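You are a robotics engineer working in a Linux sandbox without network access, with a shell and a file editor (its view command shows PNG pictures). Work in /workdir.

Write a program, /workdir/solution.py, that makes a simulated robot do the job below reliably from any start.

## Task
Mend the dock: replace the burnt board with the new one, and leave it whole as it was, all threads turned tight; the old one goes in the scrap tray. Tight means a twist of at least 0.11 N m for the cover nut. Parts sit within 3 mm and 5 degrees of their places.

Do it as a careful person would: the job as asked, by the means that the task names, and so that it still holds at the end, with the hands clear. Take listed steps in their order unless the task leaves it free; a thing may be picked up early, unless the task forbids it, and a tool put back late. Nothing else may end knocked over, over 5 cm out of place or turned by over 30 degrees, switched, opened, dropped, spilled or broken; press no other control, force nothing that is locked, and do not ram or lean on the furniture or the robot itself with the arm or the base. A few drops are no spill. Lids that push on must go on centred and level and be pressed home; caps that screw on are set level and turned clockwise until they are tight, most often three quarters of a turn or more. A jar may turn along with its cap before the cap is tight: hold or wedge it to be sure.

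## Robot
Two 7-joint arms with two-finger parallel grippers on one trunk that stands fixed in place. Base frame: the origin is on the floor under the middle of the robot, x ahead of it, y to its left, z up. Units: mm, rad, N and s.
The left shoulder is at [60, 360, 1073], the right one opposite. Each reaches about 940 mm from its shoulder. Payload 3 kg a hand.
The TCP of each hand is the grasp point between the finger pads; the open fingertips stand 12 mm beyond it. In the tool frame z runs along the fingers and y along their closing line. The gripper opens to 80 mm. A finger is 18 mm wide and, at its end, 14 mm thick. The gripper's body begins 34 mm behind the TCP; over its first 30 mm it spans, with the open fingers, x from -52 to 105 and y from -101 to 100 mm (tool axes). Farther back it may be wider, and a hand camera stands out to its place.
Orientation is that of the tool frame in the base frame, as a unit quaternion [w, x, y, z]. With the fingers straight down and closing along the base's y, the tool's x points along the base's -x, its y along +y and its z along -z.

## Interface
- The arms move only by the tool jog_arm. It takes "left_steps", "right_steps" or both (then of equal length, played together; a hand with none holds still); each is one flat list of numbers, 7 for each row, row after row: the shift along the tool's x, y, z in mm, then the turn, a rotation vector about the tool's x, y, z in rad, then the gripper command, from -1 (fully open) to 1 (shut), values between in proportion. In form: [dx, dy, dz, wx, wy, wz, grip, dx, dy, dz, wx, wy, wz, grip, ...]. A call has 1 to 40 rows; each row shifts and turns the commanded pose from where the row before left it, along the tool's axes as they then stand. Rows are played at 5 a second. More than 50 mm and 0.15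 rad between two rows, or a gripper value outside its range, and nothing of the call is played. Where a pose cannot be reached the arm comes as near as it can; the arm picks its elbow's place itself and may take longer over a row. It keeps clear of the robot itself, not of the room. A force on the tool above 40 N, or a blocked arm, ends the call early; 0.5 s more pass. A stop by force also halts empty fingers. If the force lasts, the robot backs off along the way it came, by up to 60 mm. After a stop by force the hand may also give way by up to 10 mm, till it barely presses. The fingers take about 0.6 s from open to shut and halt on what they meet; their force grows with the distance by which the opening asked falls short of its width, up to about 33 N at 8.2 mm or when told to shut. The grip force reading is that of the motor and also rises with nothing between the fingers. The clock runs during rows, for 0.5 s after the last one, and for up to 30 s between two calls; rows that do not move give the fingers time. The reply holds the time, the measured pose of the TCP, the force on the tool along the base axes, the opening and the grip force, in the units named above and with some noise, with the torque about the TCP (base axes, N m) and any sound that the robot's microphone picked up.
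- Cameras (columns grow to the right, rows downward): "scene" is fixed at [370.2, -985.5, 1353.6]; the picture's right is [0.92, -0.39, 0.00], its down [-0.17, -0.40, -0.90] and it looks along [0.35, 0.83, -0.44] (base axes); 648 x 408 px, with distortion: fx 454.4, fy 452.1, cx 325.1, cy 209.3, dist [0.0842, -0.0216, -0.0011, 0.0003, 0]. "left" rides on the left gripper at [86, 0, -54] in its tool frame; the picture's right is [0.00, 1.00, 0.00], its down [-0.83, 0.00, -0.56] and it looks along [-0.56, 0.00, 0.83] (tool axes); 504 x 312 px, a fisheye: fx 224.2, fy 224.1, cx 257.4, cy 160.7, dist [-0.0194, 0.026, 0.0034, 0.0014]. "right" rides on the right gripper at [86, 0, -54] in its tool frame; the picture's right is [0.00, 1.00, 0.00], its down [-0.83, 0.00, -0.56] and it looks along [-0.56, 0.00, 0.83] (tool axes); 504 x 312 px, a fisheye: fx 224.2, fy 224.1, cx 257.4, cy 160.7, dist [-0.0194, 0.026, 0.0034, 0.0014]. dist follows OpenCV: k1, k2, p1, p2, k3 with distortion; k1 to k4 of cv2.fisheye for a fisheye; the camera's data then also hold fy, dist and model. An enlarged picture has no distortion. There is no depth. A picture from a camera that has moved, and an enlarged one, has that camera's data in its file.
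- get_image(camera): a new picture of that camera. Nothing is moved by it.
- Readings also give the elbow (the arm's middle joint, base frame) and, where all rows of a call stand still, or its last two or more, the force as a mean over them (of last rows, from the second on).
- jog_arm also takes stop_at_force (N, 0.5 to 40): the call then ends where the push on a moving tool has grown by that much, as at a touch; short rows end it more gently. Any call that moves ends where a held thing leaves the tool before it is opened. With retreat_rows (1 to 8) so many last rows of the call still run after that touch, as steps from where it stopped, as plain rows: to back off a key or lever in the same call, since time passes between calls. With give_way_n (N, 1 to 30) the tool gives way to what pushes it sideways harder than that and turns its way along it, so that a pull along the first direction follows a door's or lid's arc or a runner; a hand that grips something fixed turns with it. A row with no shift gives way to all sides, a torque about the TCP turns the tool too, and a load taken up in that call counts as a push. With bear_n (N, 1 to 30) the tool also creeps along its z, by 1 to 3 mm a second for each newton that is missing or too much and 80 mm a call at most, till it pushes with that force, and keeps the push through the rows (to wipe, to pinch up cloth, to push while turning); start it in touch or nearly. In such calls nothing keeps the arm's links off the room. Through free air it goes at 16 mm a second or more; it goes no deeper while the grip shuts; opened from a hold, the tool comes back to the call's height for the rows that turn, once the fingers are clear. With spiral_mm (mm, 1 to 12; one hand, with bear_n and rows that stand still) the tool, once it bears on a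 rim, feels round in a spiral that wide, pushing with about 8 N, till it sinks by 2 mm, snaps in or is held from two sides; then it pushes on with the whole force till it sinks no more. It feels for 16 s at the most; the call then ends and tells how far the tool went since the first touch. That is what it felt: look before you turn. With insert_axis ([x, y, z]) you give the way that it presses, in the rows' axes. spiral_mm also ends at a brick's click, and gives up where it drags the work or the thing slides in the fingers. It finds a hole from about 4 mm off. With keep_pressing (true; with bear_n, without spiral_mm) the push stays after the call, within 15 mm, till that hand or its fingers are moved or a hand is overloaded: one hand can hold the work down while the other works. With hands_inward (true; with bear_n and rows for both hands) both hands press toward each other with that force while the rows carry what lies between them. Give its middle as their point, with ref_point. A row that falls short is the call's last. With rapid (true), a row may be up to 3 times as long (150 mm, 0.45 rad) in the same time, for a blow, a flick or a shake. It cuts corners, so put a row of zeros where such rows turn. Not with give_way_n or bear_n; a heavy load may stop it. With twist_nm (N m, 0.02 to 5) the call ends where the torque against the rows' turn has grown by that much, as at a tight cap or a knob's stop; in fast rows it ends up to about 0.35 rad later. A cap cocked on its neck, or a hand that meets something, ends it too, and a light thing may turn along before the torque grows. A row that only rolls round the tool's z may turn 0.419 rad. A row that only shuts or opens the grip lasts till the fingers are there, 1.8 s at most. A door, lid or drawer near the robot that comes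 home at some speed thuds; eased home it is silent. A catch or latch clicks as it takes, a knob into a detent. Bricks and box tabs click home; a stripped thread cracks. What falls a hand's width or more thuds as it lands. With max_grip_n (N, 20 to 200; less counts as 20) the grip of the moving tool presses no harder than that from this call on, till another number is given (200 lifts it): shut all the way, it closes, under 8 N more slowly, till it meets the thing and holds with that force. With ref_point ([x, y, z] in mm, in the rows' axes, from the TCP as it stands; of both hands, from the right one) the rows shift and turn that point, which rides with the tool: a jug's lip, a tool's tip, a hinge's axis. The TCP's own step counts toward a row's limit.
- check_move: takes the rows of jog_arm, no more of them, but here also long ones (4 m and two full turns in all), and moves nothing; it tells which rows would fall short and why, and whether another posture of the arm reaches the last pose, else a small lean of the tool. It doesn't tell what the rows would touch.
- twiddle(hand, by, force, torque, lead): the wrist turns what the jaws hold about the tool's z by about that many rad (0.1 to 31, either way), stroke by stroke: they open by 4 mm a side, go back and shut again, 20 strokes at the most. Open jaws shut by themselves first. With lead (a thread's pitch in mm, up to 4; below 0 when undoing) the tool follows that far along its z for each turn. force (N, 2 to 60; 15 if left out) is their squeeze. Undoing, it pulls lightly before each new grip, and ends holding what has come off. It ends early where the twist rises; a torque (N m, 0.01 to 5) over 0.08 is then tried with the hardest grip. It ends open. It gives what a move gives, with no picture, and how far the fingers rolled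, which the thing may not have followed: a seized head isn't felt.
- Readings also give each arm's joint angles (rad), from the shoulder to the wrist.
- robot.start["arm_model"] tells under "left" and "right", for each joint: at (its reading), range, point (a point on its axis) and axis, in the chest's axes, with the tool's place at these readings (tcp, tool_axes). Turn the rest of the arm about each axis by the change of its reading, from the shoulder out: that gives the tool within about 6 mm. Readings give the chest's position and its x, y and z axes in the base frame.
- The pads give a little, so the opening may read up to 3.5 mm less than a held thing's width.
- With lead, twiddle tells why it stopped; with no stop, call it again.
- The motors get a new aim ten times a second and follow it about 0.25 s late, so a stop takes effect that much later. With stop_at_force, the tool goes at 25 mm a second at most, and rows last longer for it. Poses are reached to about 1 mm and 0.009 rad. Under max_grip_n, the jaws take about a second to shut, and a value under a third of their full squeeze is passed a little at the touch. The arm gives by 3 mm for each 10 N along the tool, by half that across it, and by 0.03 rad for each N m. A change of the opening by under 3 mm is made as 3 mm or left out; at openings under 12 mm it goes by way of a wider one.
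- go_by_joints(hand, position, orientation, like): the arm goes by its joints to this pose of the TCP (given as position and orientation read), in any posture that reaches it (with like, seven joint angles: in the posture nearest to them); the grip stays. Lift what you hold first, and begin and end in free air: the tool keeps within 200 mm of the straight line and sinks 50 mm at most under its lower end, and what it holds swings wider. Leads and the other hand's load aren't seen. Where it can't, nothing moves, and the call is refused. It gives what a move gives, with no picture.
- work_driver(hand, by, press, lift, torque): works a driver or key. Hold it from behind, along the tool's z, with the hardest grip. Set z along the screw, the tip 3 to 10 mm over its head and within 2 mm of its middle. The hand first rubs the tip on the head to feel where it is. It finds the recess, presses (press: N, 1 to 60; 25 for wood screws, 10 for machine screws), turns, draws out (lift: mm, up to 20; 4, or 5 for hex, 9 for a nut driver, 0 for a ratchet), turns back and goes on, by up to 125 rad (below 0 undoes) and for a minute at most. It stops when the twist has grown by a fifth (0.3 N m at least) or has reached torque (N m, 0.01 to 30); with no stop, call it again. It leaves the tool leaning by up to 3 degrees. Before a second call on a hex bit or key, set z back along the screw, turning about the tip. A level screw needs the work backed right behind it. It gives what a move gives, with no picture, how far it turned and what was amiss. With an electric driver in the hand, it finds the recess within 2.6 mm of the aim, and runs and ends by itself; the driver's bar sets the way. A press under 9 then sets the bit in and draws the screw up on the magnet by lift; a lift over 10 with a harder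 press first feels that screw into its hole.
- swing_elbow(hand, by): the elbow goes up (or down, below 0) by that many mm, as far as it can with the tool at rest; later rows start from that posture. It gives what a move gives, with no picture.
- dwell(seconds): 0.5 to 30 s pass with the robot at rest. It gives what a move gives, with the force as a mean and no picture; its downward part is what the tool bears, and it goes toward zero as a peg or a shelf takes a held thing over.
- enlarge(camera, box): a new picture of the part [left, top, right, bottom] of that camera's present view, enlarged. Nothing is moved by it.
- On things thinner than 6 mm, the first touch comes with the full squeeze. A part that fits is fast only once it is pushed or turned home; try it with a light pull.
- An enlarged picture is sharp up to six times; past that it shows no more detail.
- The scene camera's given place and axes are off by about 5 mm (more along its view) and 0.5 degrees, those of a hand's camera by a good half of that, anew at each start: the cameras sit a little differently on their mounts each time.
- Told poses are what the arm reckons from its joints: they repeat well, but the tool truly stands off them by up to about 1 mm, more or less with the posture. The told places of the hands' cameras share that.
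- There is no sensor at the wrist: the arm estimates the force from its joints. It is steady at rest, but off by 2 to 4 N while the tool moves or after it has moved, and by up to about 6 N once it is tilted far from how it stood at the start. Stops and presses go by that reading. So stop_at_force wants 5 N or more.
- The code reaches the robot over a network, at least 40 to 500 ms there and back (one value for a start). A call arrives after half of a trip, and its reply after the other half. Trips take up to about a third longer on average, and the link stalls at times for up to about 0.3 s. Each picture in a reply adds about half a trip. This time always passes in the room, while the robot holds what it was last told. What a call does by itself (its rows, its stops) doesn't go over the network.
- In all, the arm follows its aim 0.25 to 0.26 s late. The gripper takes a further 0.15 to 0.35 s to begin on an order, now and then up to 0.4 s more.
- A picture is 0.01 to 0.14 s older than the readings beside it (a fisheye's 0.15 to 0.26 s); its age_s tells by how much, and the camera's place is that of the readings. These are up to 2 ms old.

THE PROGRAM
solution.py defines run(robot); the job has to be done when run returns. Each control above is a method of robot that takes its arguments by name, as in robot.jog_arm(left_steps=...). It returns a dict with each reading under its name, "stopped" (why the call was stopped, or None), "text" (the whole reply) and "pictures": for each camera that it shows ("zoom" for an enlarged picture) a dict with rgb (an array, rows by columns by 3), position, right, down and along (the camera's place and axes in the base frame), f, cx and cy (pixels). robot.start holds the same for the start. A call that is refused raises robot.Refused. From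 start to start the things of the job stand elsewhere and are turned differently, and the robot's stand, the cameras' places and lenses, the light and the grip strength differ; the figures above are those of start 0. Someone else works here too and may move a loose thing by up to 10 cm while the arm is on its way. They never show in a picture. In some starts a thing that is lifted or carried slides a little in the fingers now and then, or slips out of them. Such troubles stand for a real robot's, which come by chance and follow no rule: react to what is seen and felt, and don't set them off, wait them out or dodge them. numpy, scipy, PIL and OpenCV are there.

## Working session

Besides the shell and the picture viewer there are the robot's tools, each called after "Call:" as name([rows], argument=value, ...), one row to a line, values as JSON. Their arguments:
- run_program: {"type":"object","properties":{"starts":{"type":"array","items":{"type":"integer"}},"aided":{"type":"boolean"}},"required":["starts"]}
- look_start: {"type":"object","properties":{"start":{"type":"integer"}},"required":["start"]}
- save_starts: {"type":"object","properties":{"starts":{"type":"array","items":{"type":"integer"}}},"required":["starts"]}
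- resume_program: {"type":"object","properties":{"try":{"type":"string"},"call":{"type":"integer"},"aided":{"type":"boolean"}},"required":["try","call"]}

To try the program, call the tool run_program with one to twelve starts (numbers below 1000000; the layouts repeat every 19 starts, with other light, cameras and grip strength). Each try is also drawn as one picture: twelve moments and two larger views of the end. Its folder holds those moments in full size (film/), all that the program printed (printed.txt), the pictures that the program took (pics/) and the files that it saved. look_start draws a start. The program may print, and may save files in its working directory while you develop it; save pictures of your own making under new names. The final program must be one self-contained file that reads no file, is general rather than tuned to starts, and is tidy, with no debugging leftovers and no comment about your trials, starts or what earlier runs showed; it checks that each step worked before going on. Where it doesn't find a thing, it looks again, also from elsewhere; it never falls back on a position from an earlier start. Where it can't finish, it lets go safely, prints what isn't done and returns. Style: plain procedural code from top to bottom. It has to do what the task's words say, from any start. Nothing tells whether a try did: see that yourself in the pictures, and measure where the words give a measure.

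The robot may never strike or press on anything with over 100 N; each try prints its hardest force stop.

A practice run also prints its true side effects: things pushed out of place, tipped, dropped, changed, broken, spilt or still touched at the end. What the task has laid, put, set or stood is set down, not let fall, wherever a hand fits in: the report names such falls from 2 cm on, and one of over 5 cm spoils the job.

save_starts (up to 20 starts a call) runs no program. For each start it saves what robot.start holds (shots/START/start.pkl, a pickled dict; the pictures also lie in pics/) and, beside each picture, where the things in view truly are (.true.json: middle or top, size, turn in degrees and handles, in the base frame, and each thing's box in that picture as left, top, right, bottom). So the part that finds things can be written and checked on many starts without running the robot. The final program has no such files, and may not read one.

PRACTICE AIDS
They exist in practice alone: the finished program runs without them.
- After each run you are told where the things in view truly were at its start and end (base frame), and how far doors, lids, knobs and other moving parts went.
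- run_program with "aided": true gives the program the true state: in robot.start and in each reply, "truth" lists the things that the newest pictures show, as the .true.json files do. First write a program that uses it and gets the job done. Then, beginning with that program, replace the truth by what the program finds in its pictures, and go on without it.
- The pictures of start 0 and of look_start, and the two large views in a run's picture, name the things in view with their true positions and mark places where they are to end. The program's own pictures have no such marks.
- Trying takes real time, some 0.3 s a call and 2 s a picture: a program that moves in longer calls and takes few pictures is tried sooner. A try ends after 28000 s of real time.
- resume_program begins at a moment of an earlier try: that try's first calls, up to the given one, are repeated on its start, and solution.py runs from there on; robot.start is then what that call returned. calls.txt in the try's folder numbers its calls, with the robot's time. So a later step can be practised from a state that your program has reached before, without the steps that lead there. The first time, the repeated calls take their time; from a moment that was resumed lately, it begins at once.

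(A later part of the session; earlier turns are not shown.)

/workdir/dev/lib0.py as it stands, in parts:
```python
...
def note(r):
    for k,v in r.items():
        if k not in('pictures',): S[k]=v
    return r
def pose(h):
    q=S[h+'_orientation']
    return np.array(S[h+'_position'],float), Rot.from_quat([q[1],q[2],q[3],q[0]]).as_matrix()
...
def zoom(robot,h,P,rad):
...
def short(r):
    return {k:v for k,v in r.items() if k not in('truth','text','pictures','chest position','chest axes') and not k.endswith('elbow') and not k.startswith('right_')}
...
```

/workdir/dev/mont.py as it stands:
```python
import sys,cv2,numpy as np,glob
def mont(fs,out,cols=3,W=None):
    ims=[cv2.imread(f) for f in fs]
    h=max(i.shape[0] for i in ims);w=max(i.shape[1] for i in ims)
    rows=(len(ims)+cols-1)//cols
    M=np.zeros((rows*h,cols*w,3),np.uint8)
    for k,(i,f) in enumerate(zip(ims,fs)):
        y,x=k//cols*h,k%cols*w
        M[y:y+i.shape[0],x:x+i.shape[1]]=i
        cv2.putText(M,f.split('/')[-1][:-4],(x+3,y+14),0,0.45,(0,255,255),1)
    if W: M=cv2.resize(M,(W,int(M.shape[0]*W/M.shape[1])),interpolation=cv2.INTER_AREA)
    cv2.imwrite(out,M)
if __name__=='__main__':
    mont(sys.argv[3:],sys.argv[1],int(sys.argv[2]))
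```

View /tmp/m/a.png

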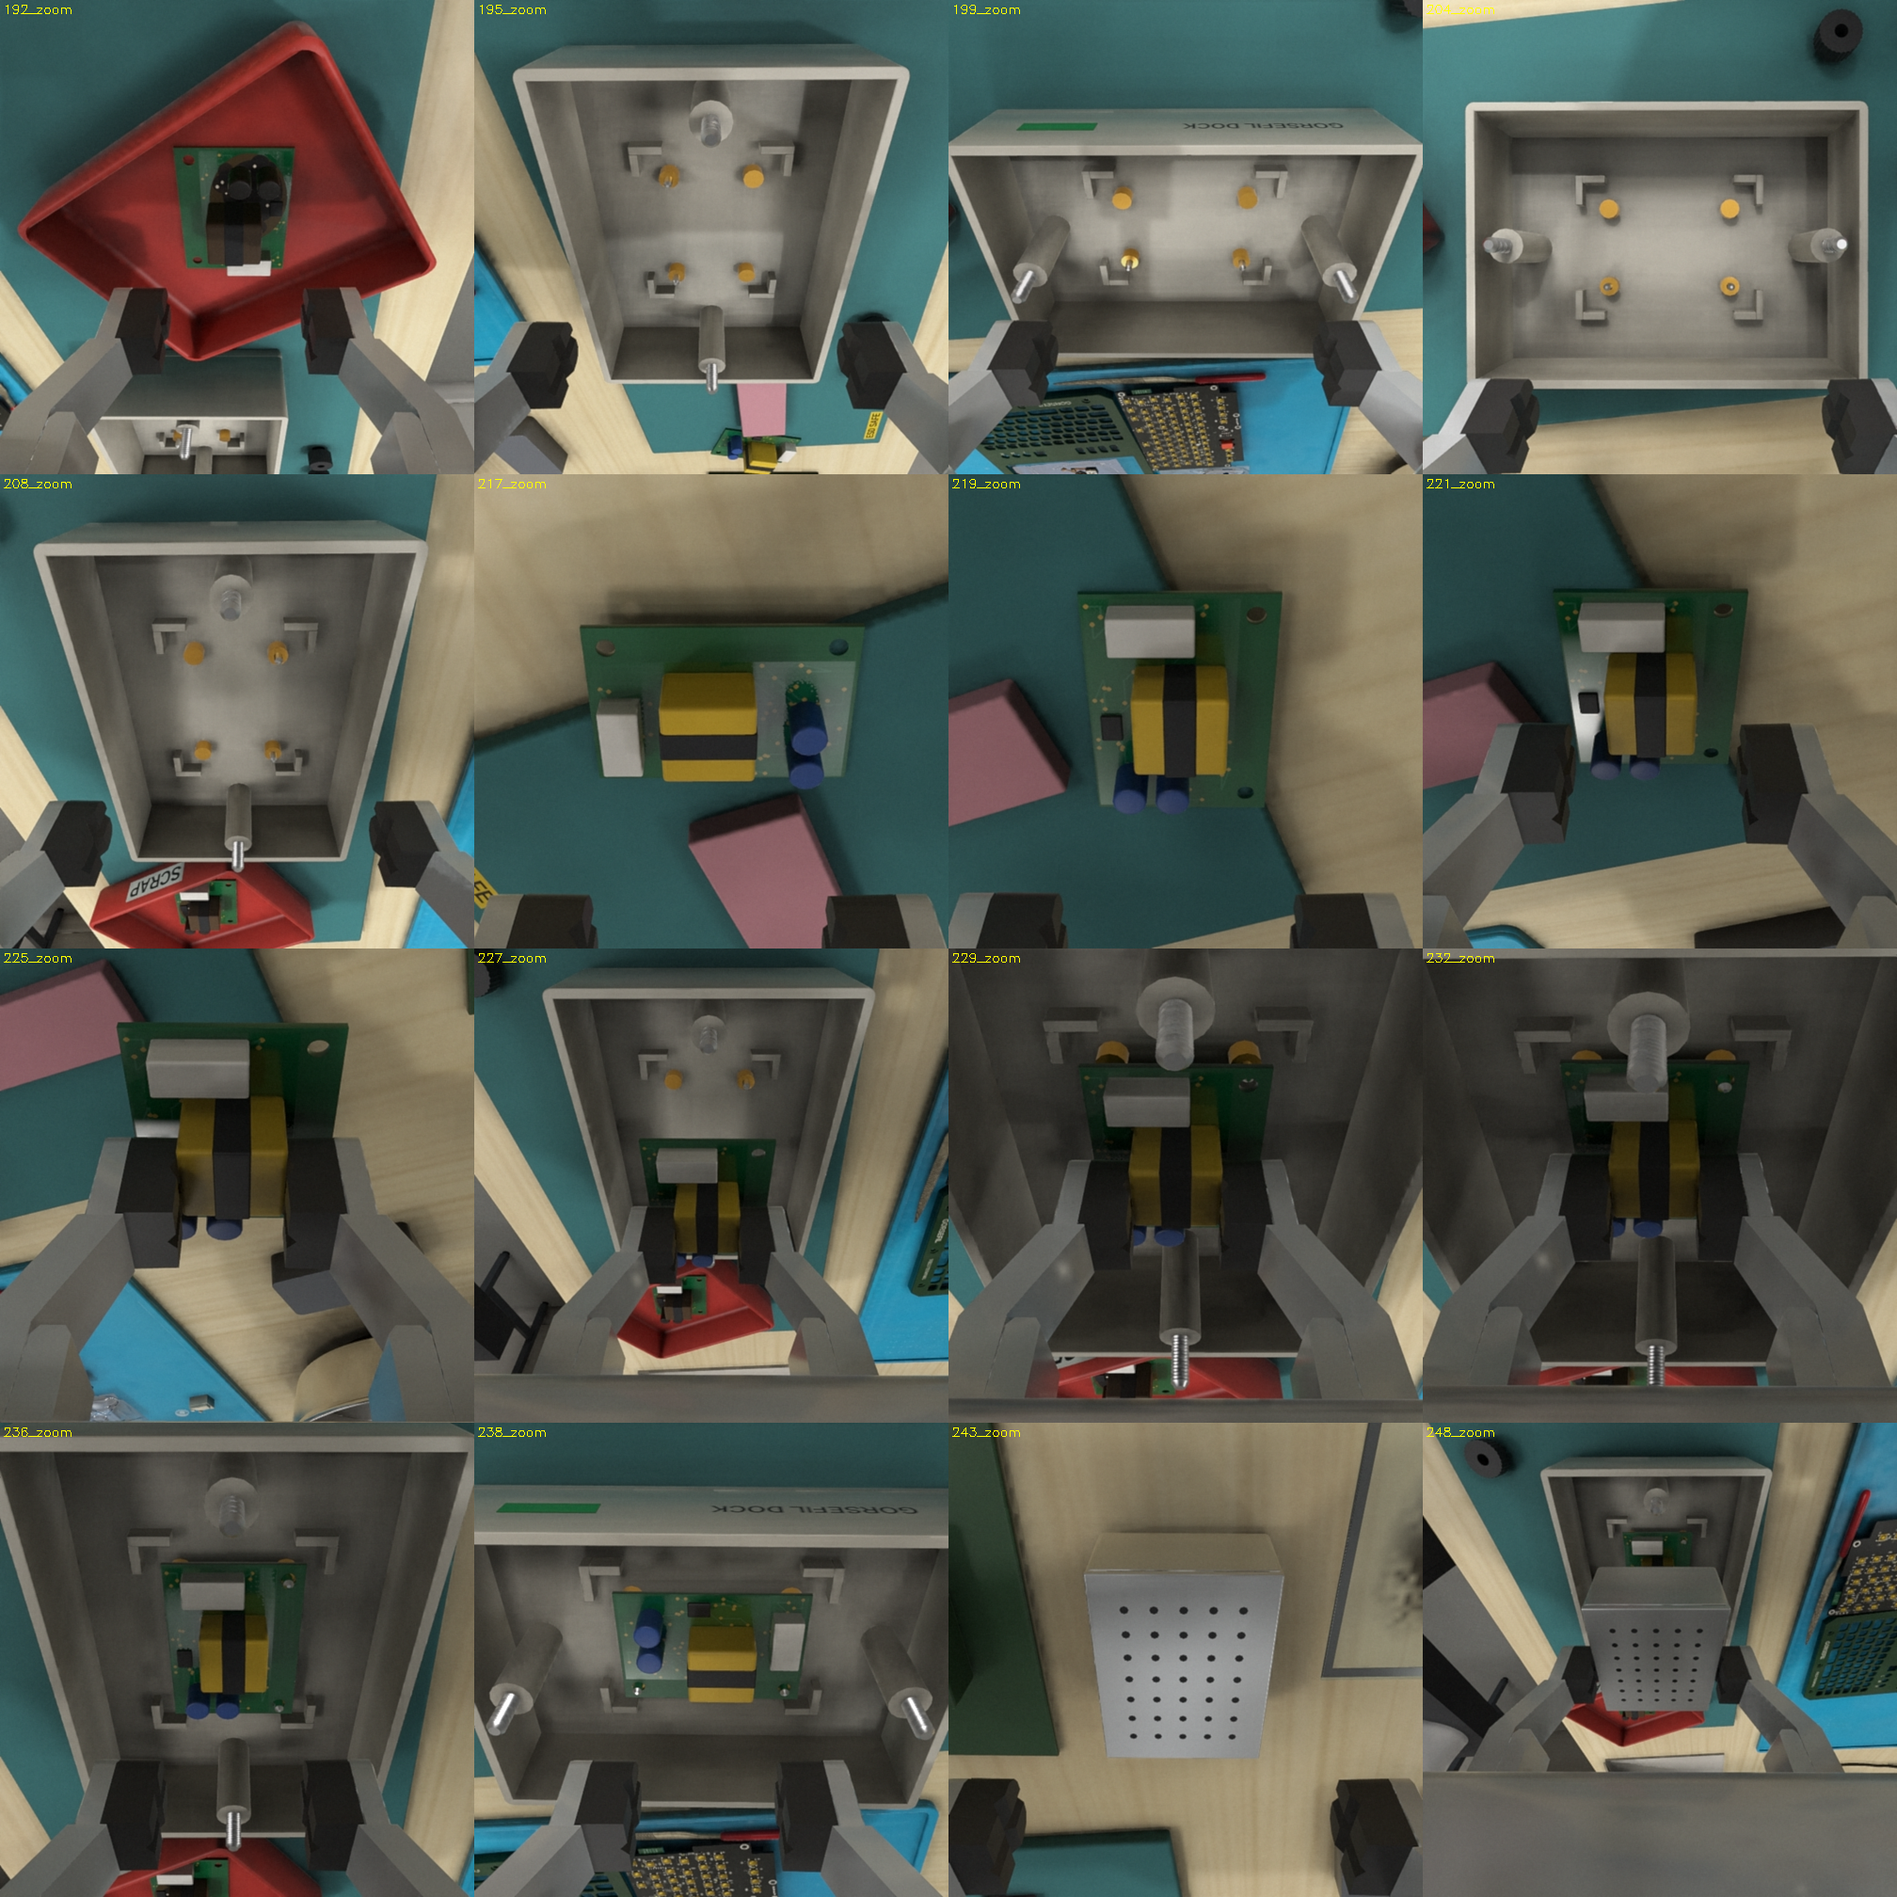

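View /tmp/m/b.png

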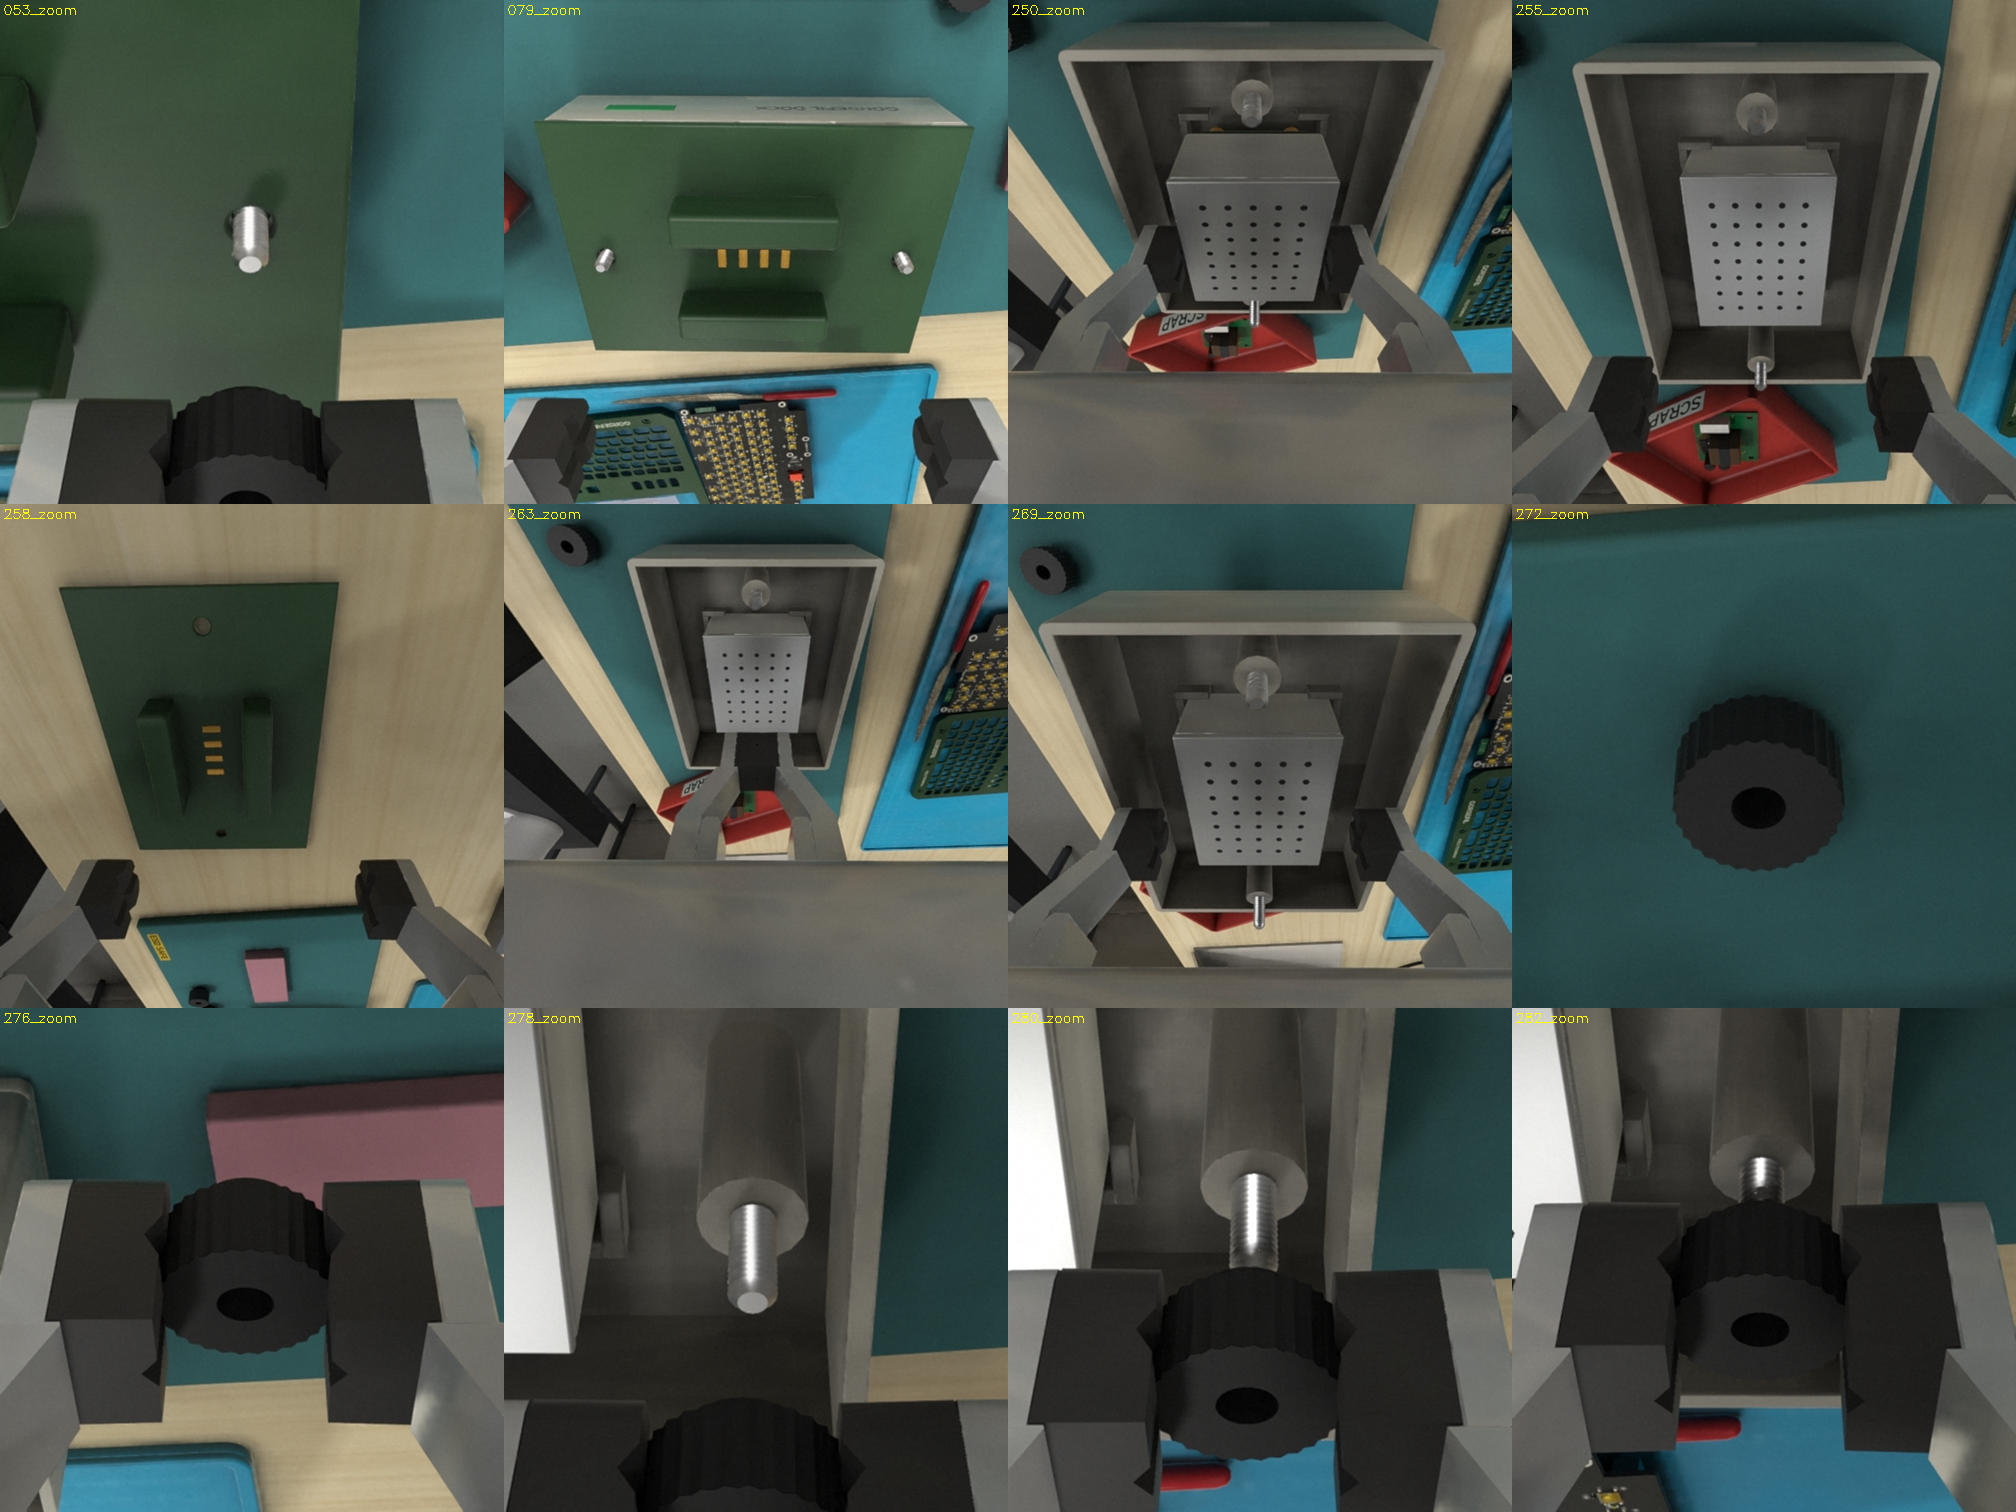

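```bash
cd /workdir; cat > dev/tab.py <<'E'
import json,numpy as np,glob,pickle
for s in range(19):
    T={}
    for c in('scene','left','right'):
        for t in json.load(open(f'shots/{s}/pics/000_{c}.true.json'))['things']:
            if 'centre' in t: T.setdefault(t['name'],{})[tuple(t['centre'])]=t
    g=lambda n:list(T[n].values())[0] if n in T else None
    d=g('dock housing');c=np.array(d['centre'][:2]);a=np.radians(d['yaw']);u=np.array([np.cos(a),np.sin(a)])
    L=lambda p:int(np.hypot(p[0]-60,p[1]-360));R=lambda p:int(np.hypot(p[0]-60,p[1]+360))
    tr=g('scrap tray');b=g('new board');lf=g('dock leaflet');m=g('repair mat')
    st=pickle.load(open(f'shots/{s}/start.pkl','rb'))
    print(s,'dock',c.astype(int),int(d['yaw']),L(c),R(c),'nL',L(c-56*u),R(c-56*u),'nR',L(c+56*u),R(c+56*u),'tray',(np.array(tr['centre'][:2])-c).astype(int),int(tr['yaw']),L(tr['centre']),R(tr['centre']),'leaf gap',int(tr['centre'][1]-lf['centre'][1]-210) if lf else None,'brd',(np.array(b['centre'][:2])-c).astype(int),int(b['yaw']),b['tilt'],L(b['centre']),'mat',(np.array(m['centre'][:2])-c).astype(int),int(m['yaw']))
    if s<6: print('   ',st['left_position'],st['right_position'],sorted(T))
E
python3 dev/tab.py
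```

```text
0 dock [756 119] -96 736 844 nL 725 882 nR 751 809 tray [   8 -184] -91 822 763 leaf gap 197 brd [ 93 187] 170 0 790 mat [  9 -16] -91
    [581.4, 346.7, 1145.9] [559.5, -164.2, 1141.1] ['cover nut', 'dock cover', 'dock housing', 'dock leaflet', 'foam pad', 'new board', 'repair mat', 'scrap tray']
1 dock [653 141] -95 632 776 nL 619 816 nR 649 737 tray [ -42 -167] -152 672 644 leaf gap 193 brd [-13 219] -21 0 580 mat [-19 -14] -90
    [440.4, 360.4, 1112.8] [625.9, -124.8, 1180.2] ['cover nut', 'dock cover', 'dock housing', 'dock leaflet', 'foam pad', 'front panel', 'needle file', 'new board', 'repair mat', 'scrap tray']
2 dock [640 -55] -97 713 655 nL 688 688 nR 741 625 tray [ -14 -155] -95 803 585 leaf gap 168 brd [ 58 141] -105 0 694 mat [ 0 12] -95
    [526.4, 191.2, 1141.6] [544.3, -320.9, 1128.9] ['cover glass', 'cover nut', 'dock cover', 'dock housing', 'dock leaflet', 'foam pad', 'needle file', 'new board', 'printed spacer block', 'repair mat', 'scrap tray']
3 dock [744 137] -85 719 845 nL 699 875 nR 743 818 tray [   2 -146] 179 778 770 leaf gap 137 brd [ 44 218] 14 0 728 mat [-16  -7] -88
    [472.6, 296.8, 1100.5] [586.9, -82.3, 1204.5] ['cover nut', 'dock cover', 'dock housing', 'dock leaflet', 'foam pad', 'new board', 'repair mat', 'scrap tray']
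4 dock [794 198] -90 751 922 nL 741 956 nR 765 889 tray [ -26 -148] -175 772 818 leaf gap 220 brd [ 73 154] -77 0 807 mat [-13 -25] -94
    [519.0, 370.2, 1102.8] [529.6, -73.4, 1138.4] ['cover nut', 'dock cover', 'dock housing', 'dock leaflet', 'foam pad', 'new board', 'repair mat', 'scrap tray']
5 dock [612  59] -96 628 693 nL 609 732 nR 652 655 tray [ -18 -150] 90 698 597 leaf gap 189 brd [ 18 192] -40 11 580 mat [  2 -18] -91
    [624.4, 282.1, 1101.9] [487.7, -208.4, 1117.9] ['cover glass', 'cover nut', 'dock cover', 'dock housing', 'dock leaflet', 'foam pad', 'keyboard circuit board', 'needle file', 'new board', 'printed spacer block', 'repair mat', 'sanding block', 'scrap tray', 'steel parts dish']
6 dock [674  34] -93 695 729 nL 673 763 nR 720 698 tray [  46 -168] 61 824 697 leaf gap 153 brd [100 -42] -166 11 803 mat [  2 -32] -94Traceback (most recent call last):
  File "/workdir/dev/tab.py", line 12, in <module>
    print(s,'dock',c.astype(int),int(d['yaw']),L(c),R(c),'nL',L(c-56*u),R(c-56*u),'nR',L(c+56*u),R(c+56*u),'tray',(np.array(tr['centre'][:2])-c).astype(int),int(tr['yaw']),L(tr['centre']),R(tr['centre']),'leaf gap',int(tr['centre'][1]-lf['centre'][1]-210) if lf else None,'brd',(np.array(b['centre'][:2])-c).astype(int),int(b['yaw']),b['tilt'],L(b['centre']),'mat',(np.array(m['centre'][:2])-c).astype(int),int(m['yaw']))
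                                                                                                                                                                                                                                                                                                                                                                                       ~^^^^^^^^^^
TypeError: 'NoneType' object is not subscriptable
```

```bash
cd /workdir; python3 dev/mont.py /tmp/m/a.png 4 $(for s in 0 2 4 6 7 9 11 12 13 16; do echo shots/$s/pics/000_left.png shots/$s/pics/000_right.png; done)
```

```text
(no output)
```

View /tmp/m/a.png

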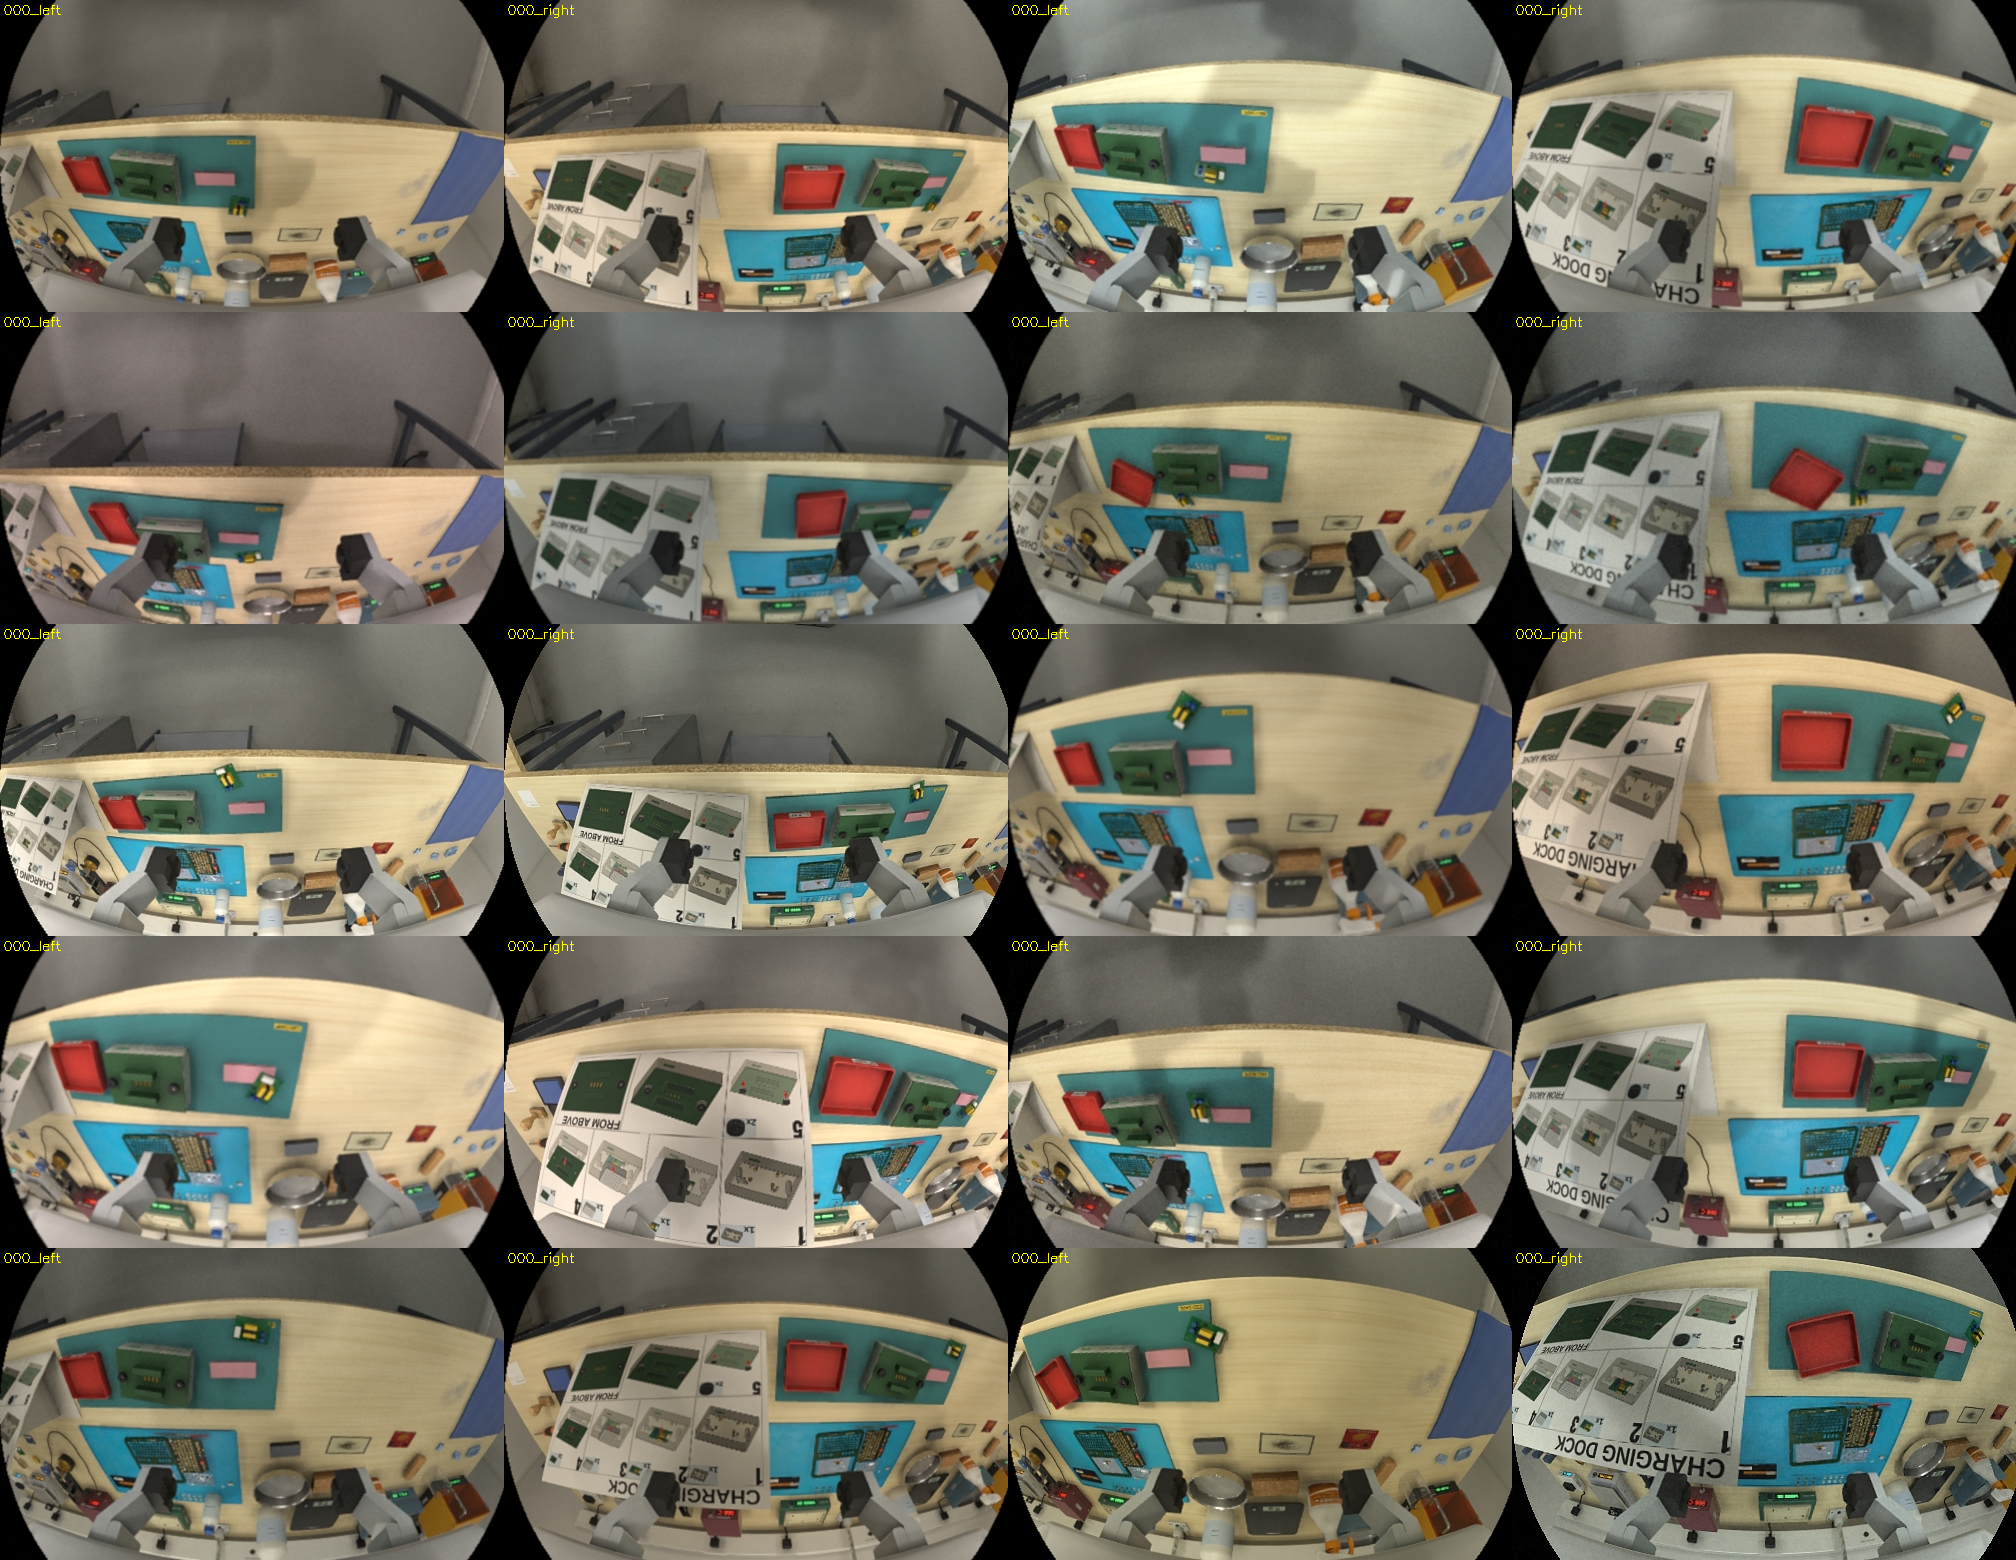

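```bash
cd /workdir; sed -i "s/'mat',(np.array(m\['centre'\]\[:2\])-c).astype(int),int(m\['yaw'\]))/R(b['centre']),'mat',((np.array(m['centre'][:2])-c).astype(int),int(m['yaw'])) if m else None)/; s/    if s<6: print.*/    print('      z',st['left_position'],st['right_position'])/" dev/tab.py; python3 dev/tab.py | sed 's/array//g; s/  */ /g' | paste - - | cut -c1-260
```

```text
0 dock [756 119] -96 736 844 nL 725 882 nR 751 809 tray [ 8 -184] -91 822 763 leaf gap 197 brd [ 93 187] 170 0 790 1032 mat (([ 9, -16]), -91)	 z [581.4, 346.7, 1145.9] [559.5, -164.2, 1141.1]
1 dock [653 141] -95 632 776 nL 619 816 nR 649 737 tray [ -42 -167] -152 672 644 leaf gap 193 brd [-13 219] -21 0 580 924 mat (([-19, -14]), -90)	 z [440.4, 360.4, 1112.8] [625.9, -124.8, 1180.2]
2 dock [640 -55] -97 713 655 nL 688 688 nR 741 625 tray [ -14 -155] -95 803 585 leaf gap 168 brd [ 58 141] -105 0 694 778 mat (([ 0, 12]), -95)	 z [526.4, 191.2, 1141.6] [544.3, -320.9, 1128.9]
3 dock [744 137] -85 719 845 nL 699 875 nR 743 818 tray [ 2 -146] 179 778 770 leaf gap 137 brd [ 44 218] 14 0 728 1020 mat (([-16, -7]), -88)	 z [472.6, 296.8, 1100.5] [586.9, -82.3, 1204.5]
4 dock [794 198] -90 751 922 nL 741 956 nR 765 889 tray [ -26 -148] -175 772 818 leaf gap 220 brd [ 73 154] -77 0 807 1076 mat (([-13, -25]), -94)	 z [519.0, 370.2, 1102.8] [529.6, -73.4, 1138.4]
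5 dock [612 59] -96 628 693 nL 609 732 nR 652 655 tray [ -18 -150] 90 698 597 leaf gap 189 brd [ 18 192] -40 11 580 835 mat (([ 2, -18]), -91)	 z [624.4, 282.1, 1101.9] [487.7, -208.4, 1117.9]
6 dock [674 34] -93 695 729 nL 673 763 nR 720 698 tray [ 46 -168] 61 824 697 leaf gap 153 brd [100 -42] -166 11 803 796 mat (([ 2, -32]), -94)	 z [509.6, 198.5, 1201.2] [550.0, -202.2, 1163.9]
7 dock [727 -22] -89 768 747 nL 741 773 nR 798 725 tray [ 17 -149] -86 865 709 leaf gap 118 brd [-82 143] 22 0 631 757 mat None	 z [483.2, 181.5, 1192.7] [459.5, -250.5, 1167.3]
8 dock [721 21] -90 742 762 nL 719 792 nR 770 736 tray [ -31 -156] 71 801 668 leaf gap 167 brd [ 6 260] -156 0 671 925 mat (([ 17, -18]), -92)	 z [546.9, 260.6, 1121.9] [626.9, -280.6, 1109.1]
9 dock [605 75] -92 615 697 nL 592 734 nR 641 662 tray [ -14 -202] -90 720 579 leaf gap 173 brd [-102 89] 142 0 484 686 mat (([-14, -34]), -90)	 z [497.5, 300.8, 1159.9] [529.6, -205.1, 1158.3]
10 dock [628 68] -89 638 711 nL 614 745 nR 666 679 tray [ -23 -170] -154 714 602 leaf gap 185 brd [ 37 118] 14 8 629 814 mat (([ 7, -29]), -86)	 z [602.6, 326.9, 1123.6] [639.1, -267.6, 1109.5]
11 dock [691 -71] -97 764 694 nL 740 724 nR 791 666 tray [ -25 -160] -95 846 619 leaf gap 97 brd [ 33 191] -27 10 706 819 mat (([-10, 8]), -95)	 z [615.6, 107.8, 1117.4] [568.7, -389.2, 1112.4]
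12 dock [711 174] -85 677 841 nL 659 874 nR 699 811 tray [ -14 -147] -91 718 745 leaf gap 200 brd [-28 129] -176 14 625 909 mat (([-12, 21]), -91)	 z [540.0, 422.1, 1117.3] [611.1, -73.4, 1147.1]
13 dock [718 -1] -101 750 749 nL 735 786 nR 769 715 tray [ -3 -184] -91 852 677 leaf gap 93 brd [-68 178] 79 0 617 797 mat (([ 0, -16]), -91)	 z [644.6, 182.7, 1166.4] [632.7, -291.3, 1207.2]
14 dock [699 82] -88 696 776 nL 674 808 nR 722 748 tray [ 17 -151] -164 783 717 leaf gap 118 brd [ 48 173] -35 8 694 922 mat (([9, 2]), -90)	 z [564.8, 374.2, 1170.1] [503.0, -108.5, 1153.3]
15 dock [778 -34] -92 818 788 nL 795 815 nR 845 765 tray [ -28 -189] -91 903 703 leaf gap 93 brd [-76 173] 100 0 678 813 mat (([-26, -21]), -91)	 z [668.8, 178.4, 1151.8] [592.6, -295.4, 1155.3]
16 dock [634 76] -96 640 720 nL 623 760 nR 661 683 tray [ 15 -174] 107 746 644 leaf gap 122 brd [-49 197] -117 0 532 822 mat (([-16, -32]), -91)	 z [585.6, 366.7, 1133.7] [624.8, -197.4, 1184.4]
17 dock [670 168] -95 639 806 nL 629 847 nR 653 767 tray [ 3 -167] -93 710 711 leaf gap 106 brd [ 53 129] 40 8 665 933 mat (([12, 1]), -93)	 z [436.3, 274.3, 1114.6] [543.0, -57.5, 1171.7]
18 dock [617 -7] -84 667 659 nL 632 686 nR 703 636 tray [ -1 -148] -89 757 592 leaf gap 116 brd [-33 166] 159 11 561 737 mat (([-5, 20]), -89)	 z [597.1, 292.5, 1191.6] [587.1, -325.4, 1134.5]
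```

```bash
cd /workdir; python3 - <<'E'
import cv2,glob
fs=sorted(glob.glob('runs/011_start15/film/*'));print(fs[:20])
import pickle
s=pickle.load(open('shots/0/start.pkl','rb'));print(s['arm_model']['left']);print([k for k in s])
E
python3 dev/mont.py /tmp/m/a.png 2 $(ls runs/011_start15/film/* | sed -n '3p;6p') $(ls runs/011_start10/film/* | sed -n '3p;6p')
```

```text
['runs/011_start15/film/00_0s.png', 'runs/011_start15/film/01_6s.png', 'runs/011_start15/film/02_14s.png', 'runs/011_start15/film/03_22s.png', 'runs/011_start15/film/04_27s.png', 'runs/011_start15/film/05_39s.png', 'runs/011_start15/film/06_56s.png', 'runs/011_start15/film/07_69s.png', 'runs/011_start15/film/08_86s.png', 'runs/011_start15/film/09_99s.png', 'runs/011_start15/film/10_121s.png', 'runs/011_start15/film/11_122s.png']
{'at': [0.01728, -0.12305, 0.00785, 2.01708, 0.00087, 1.24739, 0.02461], 'range': [[-2.86234, 2.86234], [-1.72788, 1.72788], [-2.86234, 2.86234], [0.10472, 3.03687], [-2.86234, 2.86234], [-0.57596, 3.12414], [-3.64774, 2.07694]], 'point': [[60.0, 360.0, 0.0], [60.0, 360.0, 0.0], [21.2, 360.7, 313.6], [103.0, 358.6, 323.7], [493.2, 348.9, 280.0], [493.2, 348.9, 280.0], [581.2, 346.7, 173.0]], 'axis': [[0.0, 0.0, -1.0], [0.0173, 0.9999, 0.0], [0.1228, -0.0021, -0.9924], [0.025, 0.9997, 0.001], [-0.9479, 0.0234, 0.3176], [0.0247, 0.9997, 0.0001], [-0.0002, -0.0001, 1.0]], 'slides': [False, False, False, False, False, False, False], 'tcp': [581.3, 346.7, 73.0], 'tool_axes': [[-1.0, 0.0001, -0.0002], [0.0001, 1.0, 0.0001], [0.0002, 0.0001, -1.0]]}
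['stopped', 'text', 'clock', 'left_position', 'left_orientation', 'left_force', 'left_torque', 'left_width', 'left_finger_force', 'left_joint angles', 'left_elbow', 'right_position', 'right_orientation', 'right_force', 'right_torque', 'right_width', 'right_finger_force', 'right_joint angles', 'right_elbow', 'chest position', 'chest axes', 'pictures', 'arm_model']
```

View /tmp/m/a.png

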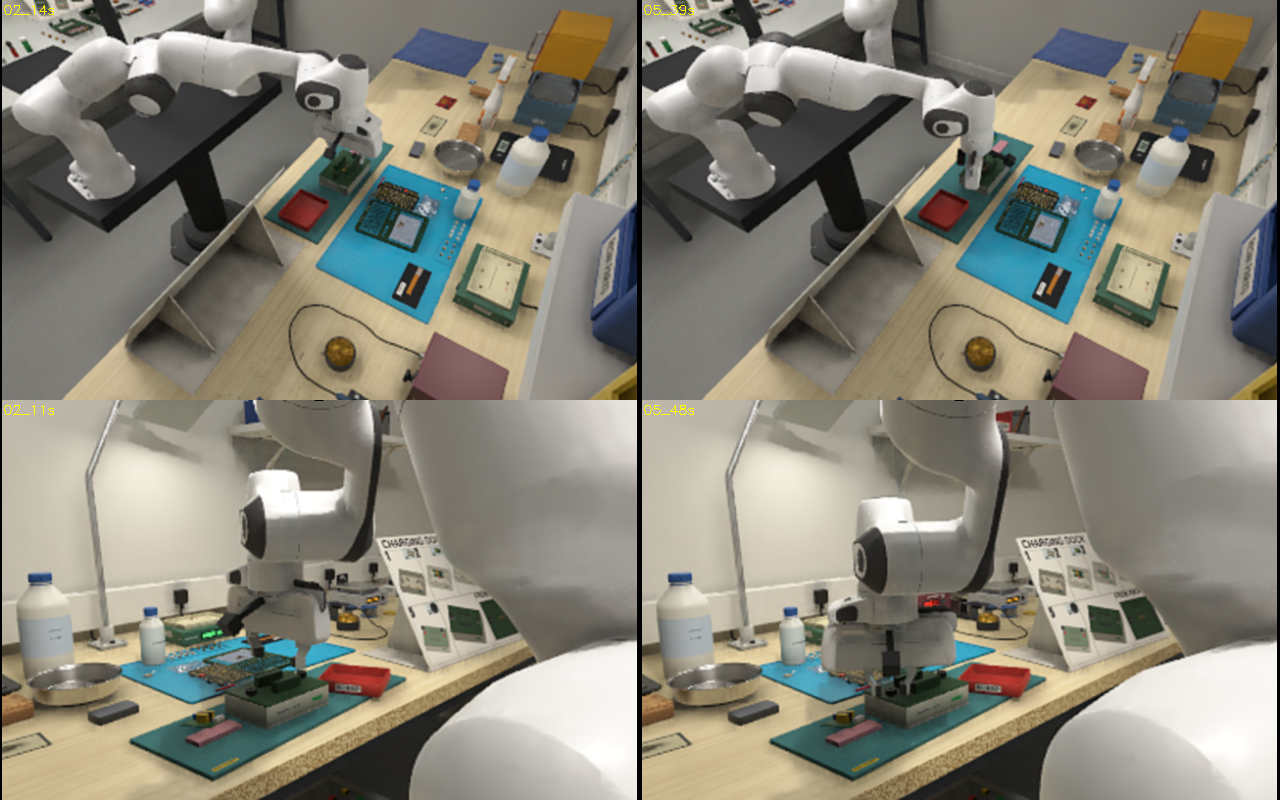

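```bash
cd /workdir; tail -12 runs/010_start1/calls.txt | cut -c1-200; cat > dev/e10.py <<'E'
def run(robot):
    note(robot.start)
    h='left'
    print(short(robot.start))
    def show():
        note(robot.get_image(camera=h));tr('nut')
    show()
    for k in range(4):
        r=note(robot.twiddle(hand=h,by=31,force=20,lead=0.8,torque=0.2));print({k:v for k,v in short(r).items() if k not in ('left_joint angles','left_torque')});show()
        p,R=pose(h);zoom(robot,h,p-[0,0,8],20)
        if r['stopped']: break
E
cat dev/lib0.py dev/e10.py > solution.py
```

```text
241 645.4 s enlarge
242 648.0 s jog_arm
243 649.1 s jog_arm
244 650.1 s jog_arm
245 650.1 s enlarge
246 651.4 s jog_arm
247 651.4 s enlarge
248 652.2 s jog_arm
249 652.3 s enlarge
250 655.5 s jog_arm
251 655.5 s enlarge
252 655.6 s get_image
```

Call:
resume_program(try="010_start1", call=252, aided=true)

```text
start 1: the program ran to its end; ended at 793 s after 7 calls; force stops 0; side effects: none; picture: runs/012_start1/film.png
truly, at the start (base frame, mm): dock housing middle [653.0, 141.0, 881.0], turned -95.0 degrees; new board middle [640.0, 360.0, 866.0], turned -21.0 degrees; dock cover middle [653.0, 141.0, 904.0], turned -95.0 degrees; cover nut middle [658.0, 197.0, 902.0], turned -95.0 degrees; cover nut middle [648.0, 85.0, 902.0], turned -95.0 degrees; scrap tray top [611.0, -26.0, 862.0], turned -152.0 degrees; foam pad middle [633.0, 287.0, 862.0], turned -90.0 degrees; scrap tray middle [611.0, -26.0, 870.0], turned -152.0 degrees; dock leaflet middle [629.0, -429.0, 983.0], turned -89.0 degrees; repair mat middle [634.0, 127.0, 854.0], turned -90.0 degrees; front panel middle [880.0, 17.0, 856.0], turned -86.0 degrees; needle file middle [781.0, 109.0, 855.0],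 turned -90.0 degrees
truly, at the end (base frame, mm): dock housing middle [652.0, 142.0, 881.0], turned -95.0 degrees; shield can middle [652.0, 141.0, 876.0], turned -95.0 degrees; dock cover middle [575.0, 534.0, 861.0], turned -93.0 degrees; cover nut middle [657.0, 198.0, 902.0], turned -117.0 degrees; cover nut middle [571.0, 220.0, 863.0], turned -102.0 degrees; burnt board middle [611.0, -27.0, 870.0], turned -96.0 degrees; scrap tray top [611.0, -26.0, 862.0], turned -152.0 degrees; repair mat middle [634.0, 128.0, 854.0], turned -90.0 degrees; foam pad middle [633.0, 288.0, 862.0], turned -90.0 degrees; needle file middle [781.0, 109.0, 855.0], turned -90.0 degrees; escape key switch middle [793.0, 132.0, 861.0], slid to -0.0 (shut 0.0, open 0.0); rewind key switch middle [800.0, 149.0, 861.0], slid to -0.0 (shut 0.0, open 0.0); tilde key switch middle [793.0, 123.0, 861.0], slid to -0.0 (shut 0.0, open 0.0); menu key switch middle [803.0, 133.0, 861.0], slid to -0.0 (shut 0.0, open 0.0); up key switch middle [810.0, 150.0, 861.0], slid to -0.0 (shut 0.0, open 0.0); tab key switch middle [796.0, 114.0, 861.0], slid to -0.0 (shut 0.0, open 0.0)
truly, parts that move: escape key switch slides from 0 (shut) to 0 (open) mm: -0 at the start, -0 to -0 on the way, -0 at the end; rewind key switch slides from 0 (shut) to 0 (open) mm: -0 at the start, -0 to -0 on the way, -0 at the end; tilde key switch slides from 0 (shut) to 0 (open) mm: -0 at the start, -0 to -0 on the way, -0 at the end; menu key switch slides from 0 (shut) to 0 (open) mm: -0 at the start, -0 to -0 on the way, -0 at the end; up key switch slides from 0 (shut) to 0 (open) mm: -0 at the start, -0 to -0 on the way, -0 at the end; tab key switch slides from 0 (shut) to 0 (open) mm: -0 at the start,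 -0 to -0 on the way, -0 at the end
des': [False, False, False, False, False, False, False], 'tcp': [440.4, 360.4, 39.8], 'tool_axes': [[-1.0, 0.0001, 0.0003], [0.0001, 1.0, 0.0002], [-0.0003, 0.0002, -1.0]]}, 'right': {'at': [0.31713, 0.16232, 0.08465, 1.58057, -0.01379, 1.39958, 0.40335], 'range': [[-2.86234, 2.86234], [-1.72788, 1.72788], [-2.86234, 2.86234], [0.10472, 3.03687], [-2.86234, 2.86234], [-0.57596, 3.12414], [-3.64774, 2.07694]], 'point': [[60.0, -360.0, 0.0], [60.0, -360.0, 0.0], [108.5, -344.1, 311.8], [183.4, -312.2, 298.6], [544.9, -159.3, 314.3], [544.9, -159.3, 314.3], [625.8, -124.8, 207.2]], 'axis': [[0.0, 0.0, 1.0], [-0.3118, 0.9502, 0.0], [0.1536, 0.0504, 0.9868], [-0.3899, 0.9208, 0.0137], [0.9064, 0.3863, -0.1708], [-0.3921, 0.9199, 0.0001], [-0.0004, -0.0001, -1.0]], 'slides': [False, False, False, False, False, False, False], 'tcp': [625.8, -124.8, 107.2], 'tool_axes': [[-1.0, 0.0005, 0.0004], [0.0005, 1.0, -0.0001], [-0.0004, -0.0001, -1.0]]}}}
   T {'name': 'cover nut', 'centre': [658.0, 197.0, 907.0], 'size': [18.0, 18.0, 11.0], 'yaw': -117.0, 'tilt': 0, 'foot_top_z': [902.0, 913.0]}
   T {'name': 'cover nut', 'centre': [571.0, 220.0, 863.0], 'size': [18.0, 18.0, 11.0], 'yaw': -102.0, 'tilt': 0, 'foot_top_z': [858.0, 869.0]}
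{'stopped': None, 'clock': 717.0, 'left_position': [657.4, 197.8, 912.7], 'left_orientation': [-0.006, 0.885, -0.465, -0.001], 'left_force': [0.2, -0.4, 0.2], 'left_mean force': [0.35, -0.29, 0.22], 'left_width': 26.2, 'left_finger_force': 0.0, 'fingers rolled': 19.722, 'strokes': 7}
   T {'name': 'cover nut', 'centre': [658.0, 197.0, 905.0], 'size': [18.0, 18.0, 11.0], 'yaw': -168.0, 'tilt': 0, 'foot_top_z': [899.0, 910.0]}
   T {'name': 'cover nut', 'centre': [571.0, 220.0, 863.0], 'size': [18.0, 18.0, 11.0], 'yaw': -102.0, 'tilt': 0, 'foot_top_z': [858.0, 869.0]}
zoom [190, 196, 325, 281] 724.9
{'stopped': 'the twist at the wrist rose to the torque asked for', 'clock': 792.6, 'left_position': [656.5, 197.1, 911.0], 'left_orientation': [-0.006, 0.941, 0.338, 0.008], 'left_force': [1.3, -0.1, -0.1], 'left_mean force': [1.31, -0.15, -0.07], 'left_width': 26.2, 'left_finger_force': 0.0, 'fingers rolled': 18.134, 'strokes': 8}
   T {'name': 'cover nut', 'centre': [657.0, 198.0, 902.0], 'size': [18.0, 18.0, 11.0], 'yaw': -117.0, 'tilt': 0, 'foot_top_z': [897.0, 908.0]}
   T {'name': 'cover nut', 'centre': [571.0, 220.0, 863.0], 'size': [18.0, 18.0, 11.0], 'yaw': -102.0, 'tilt': 0, 'foot_top_z': [858.0, 869.0]}
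zoom [190, 197, 325, 281] 724.9
```

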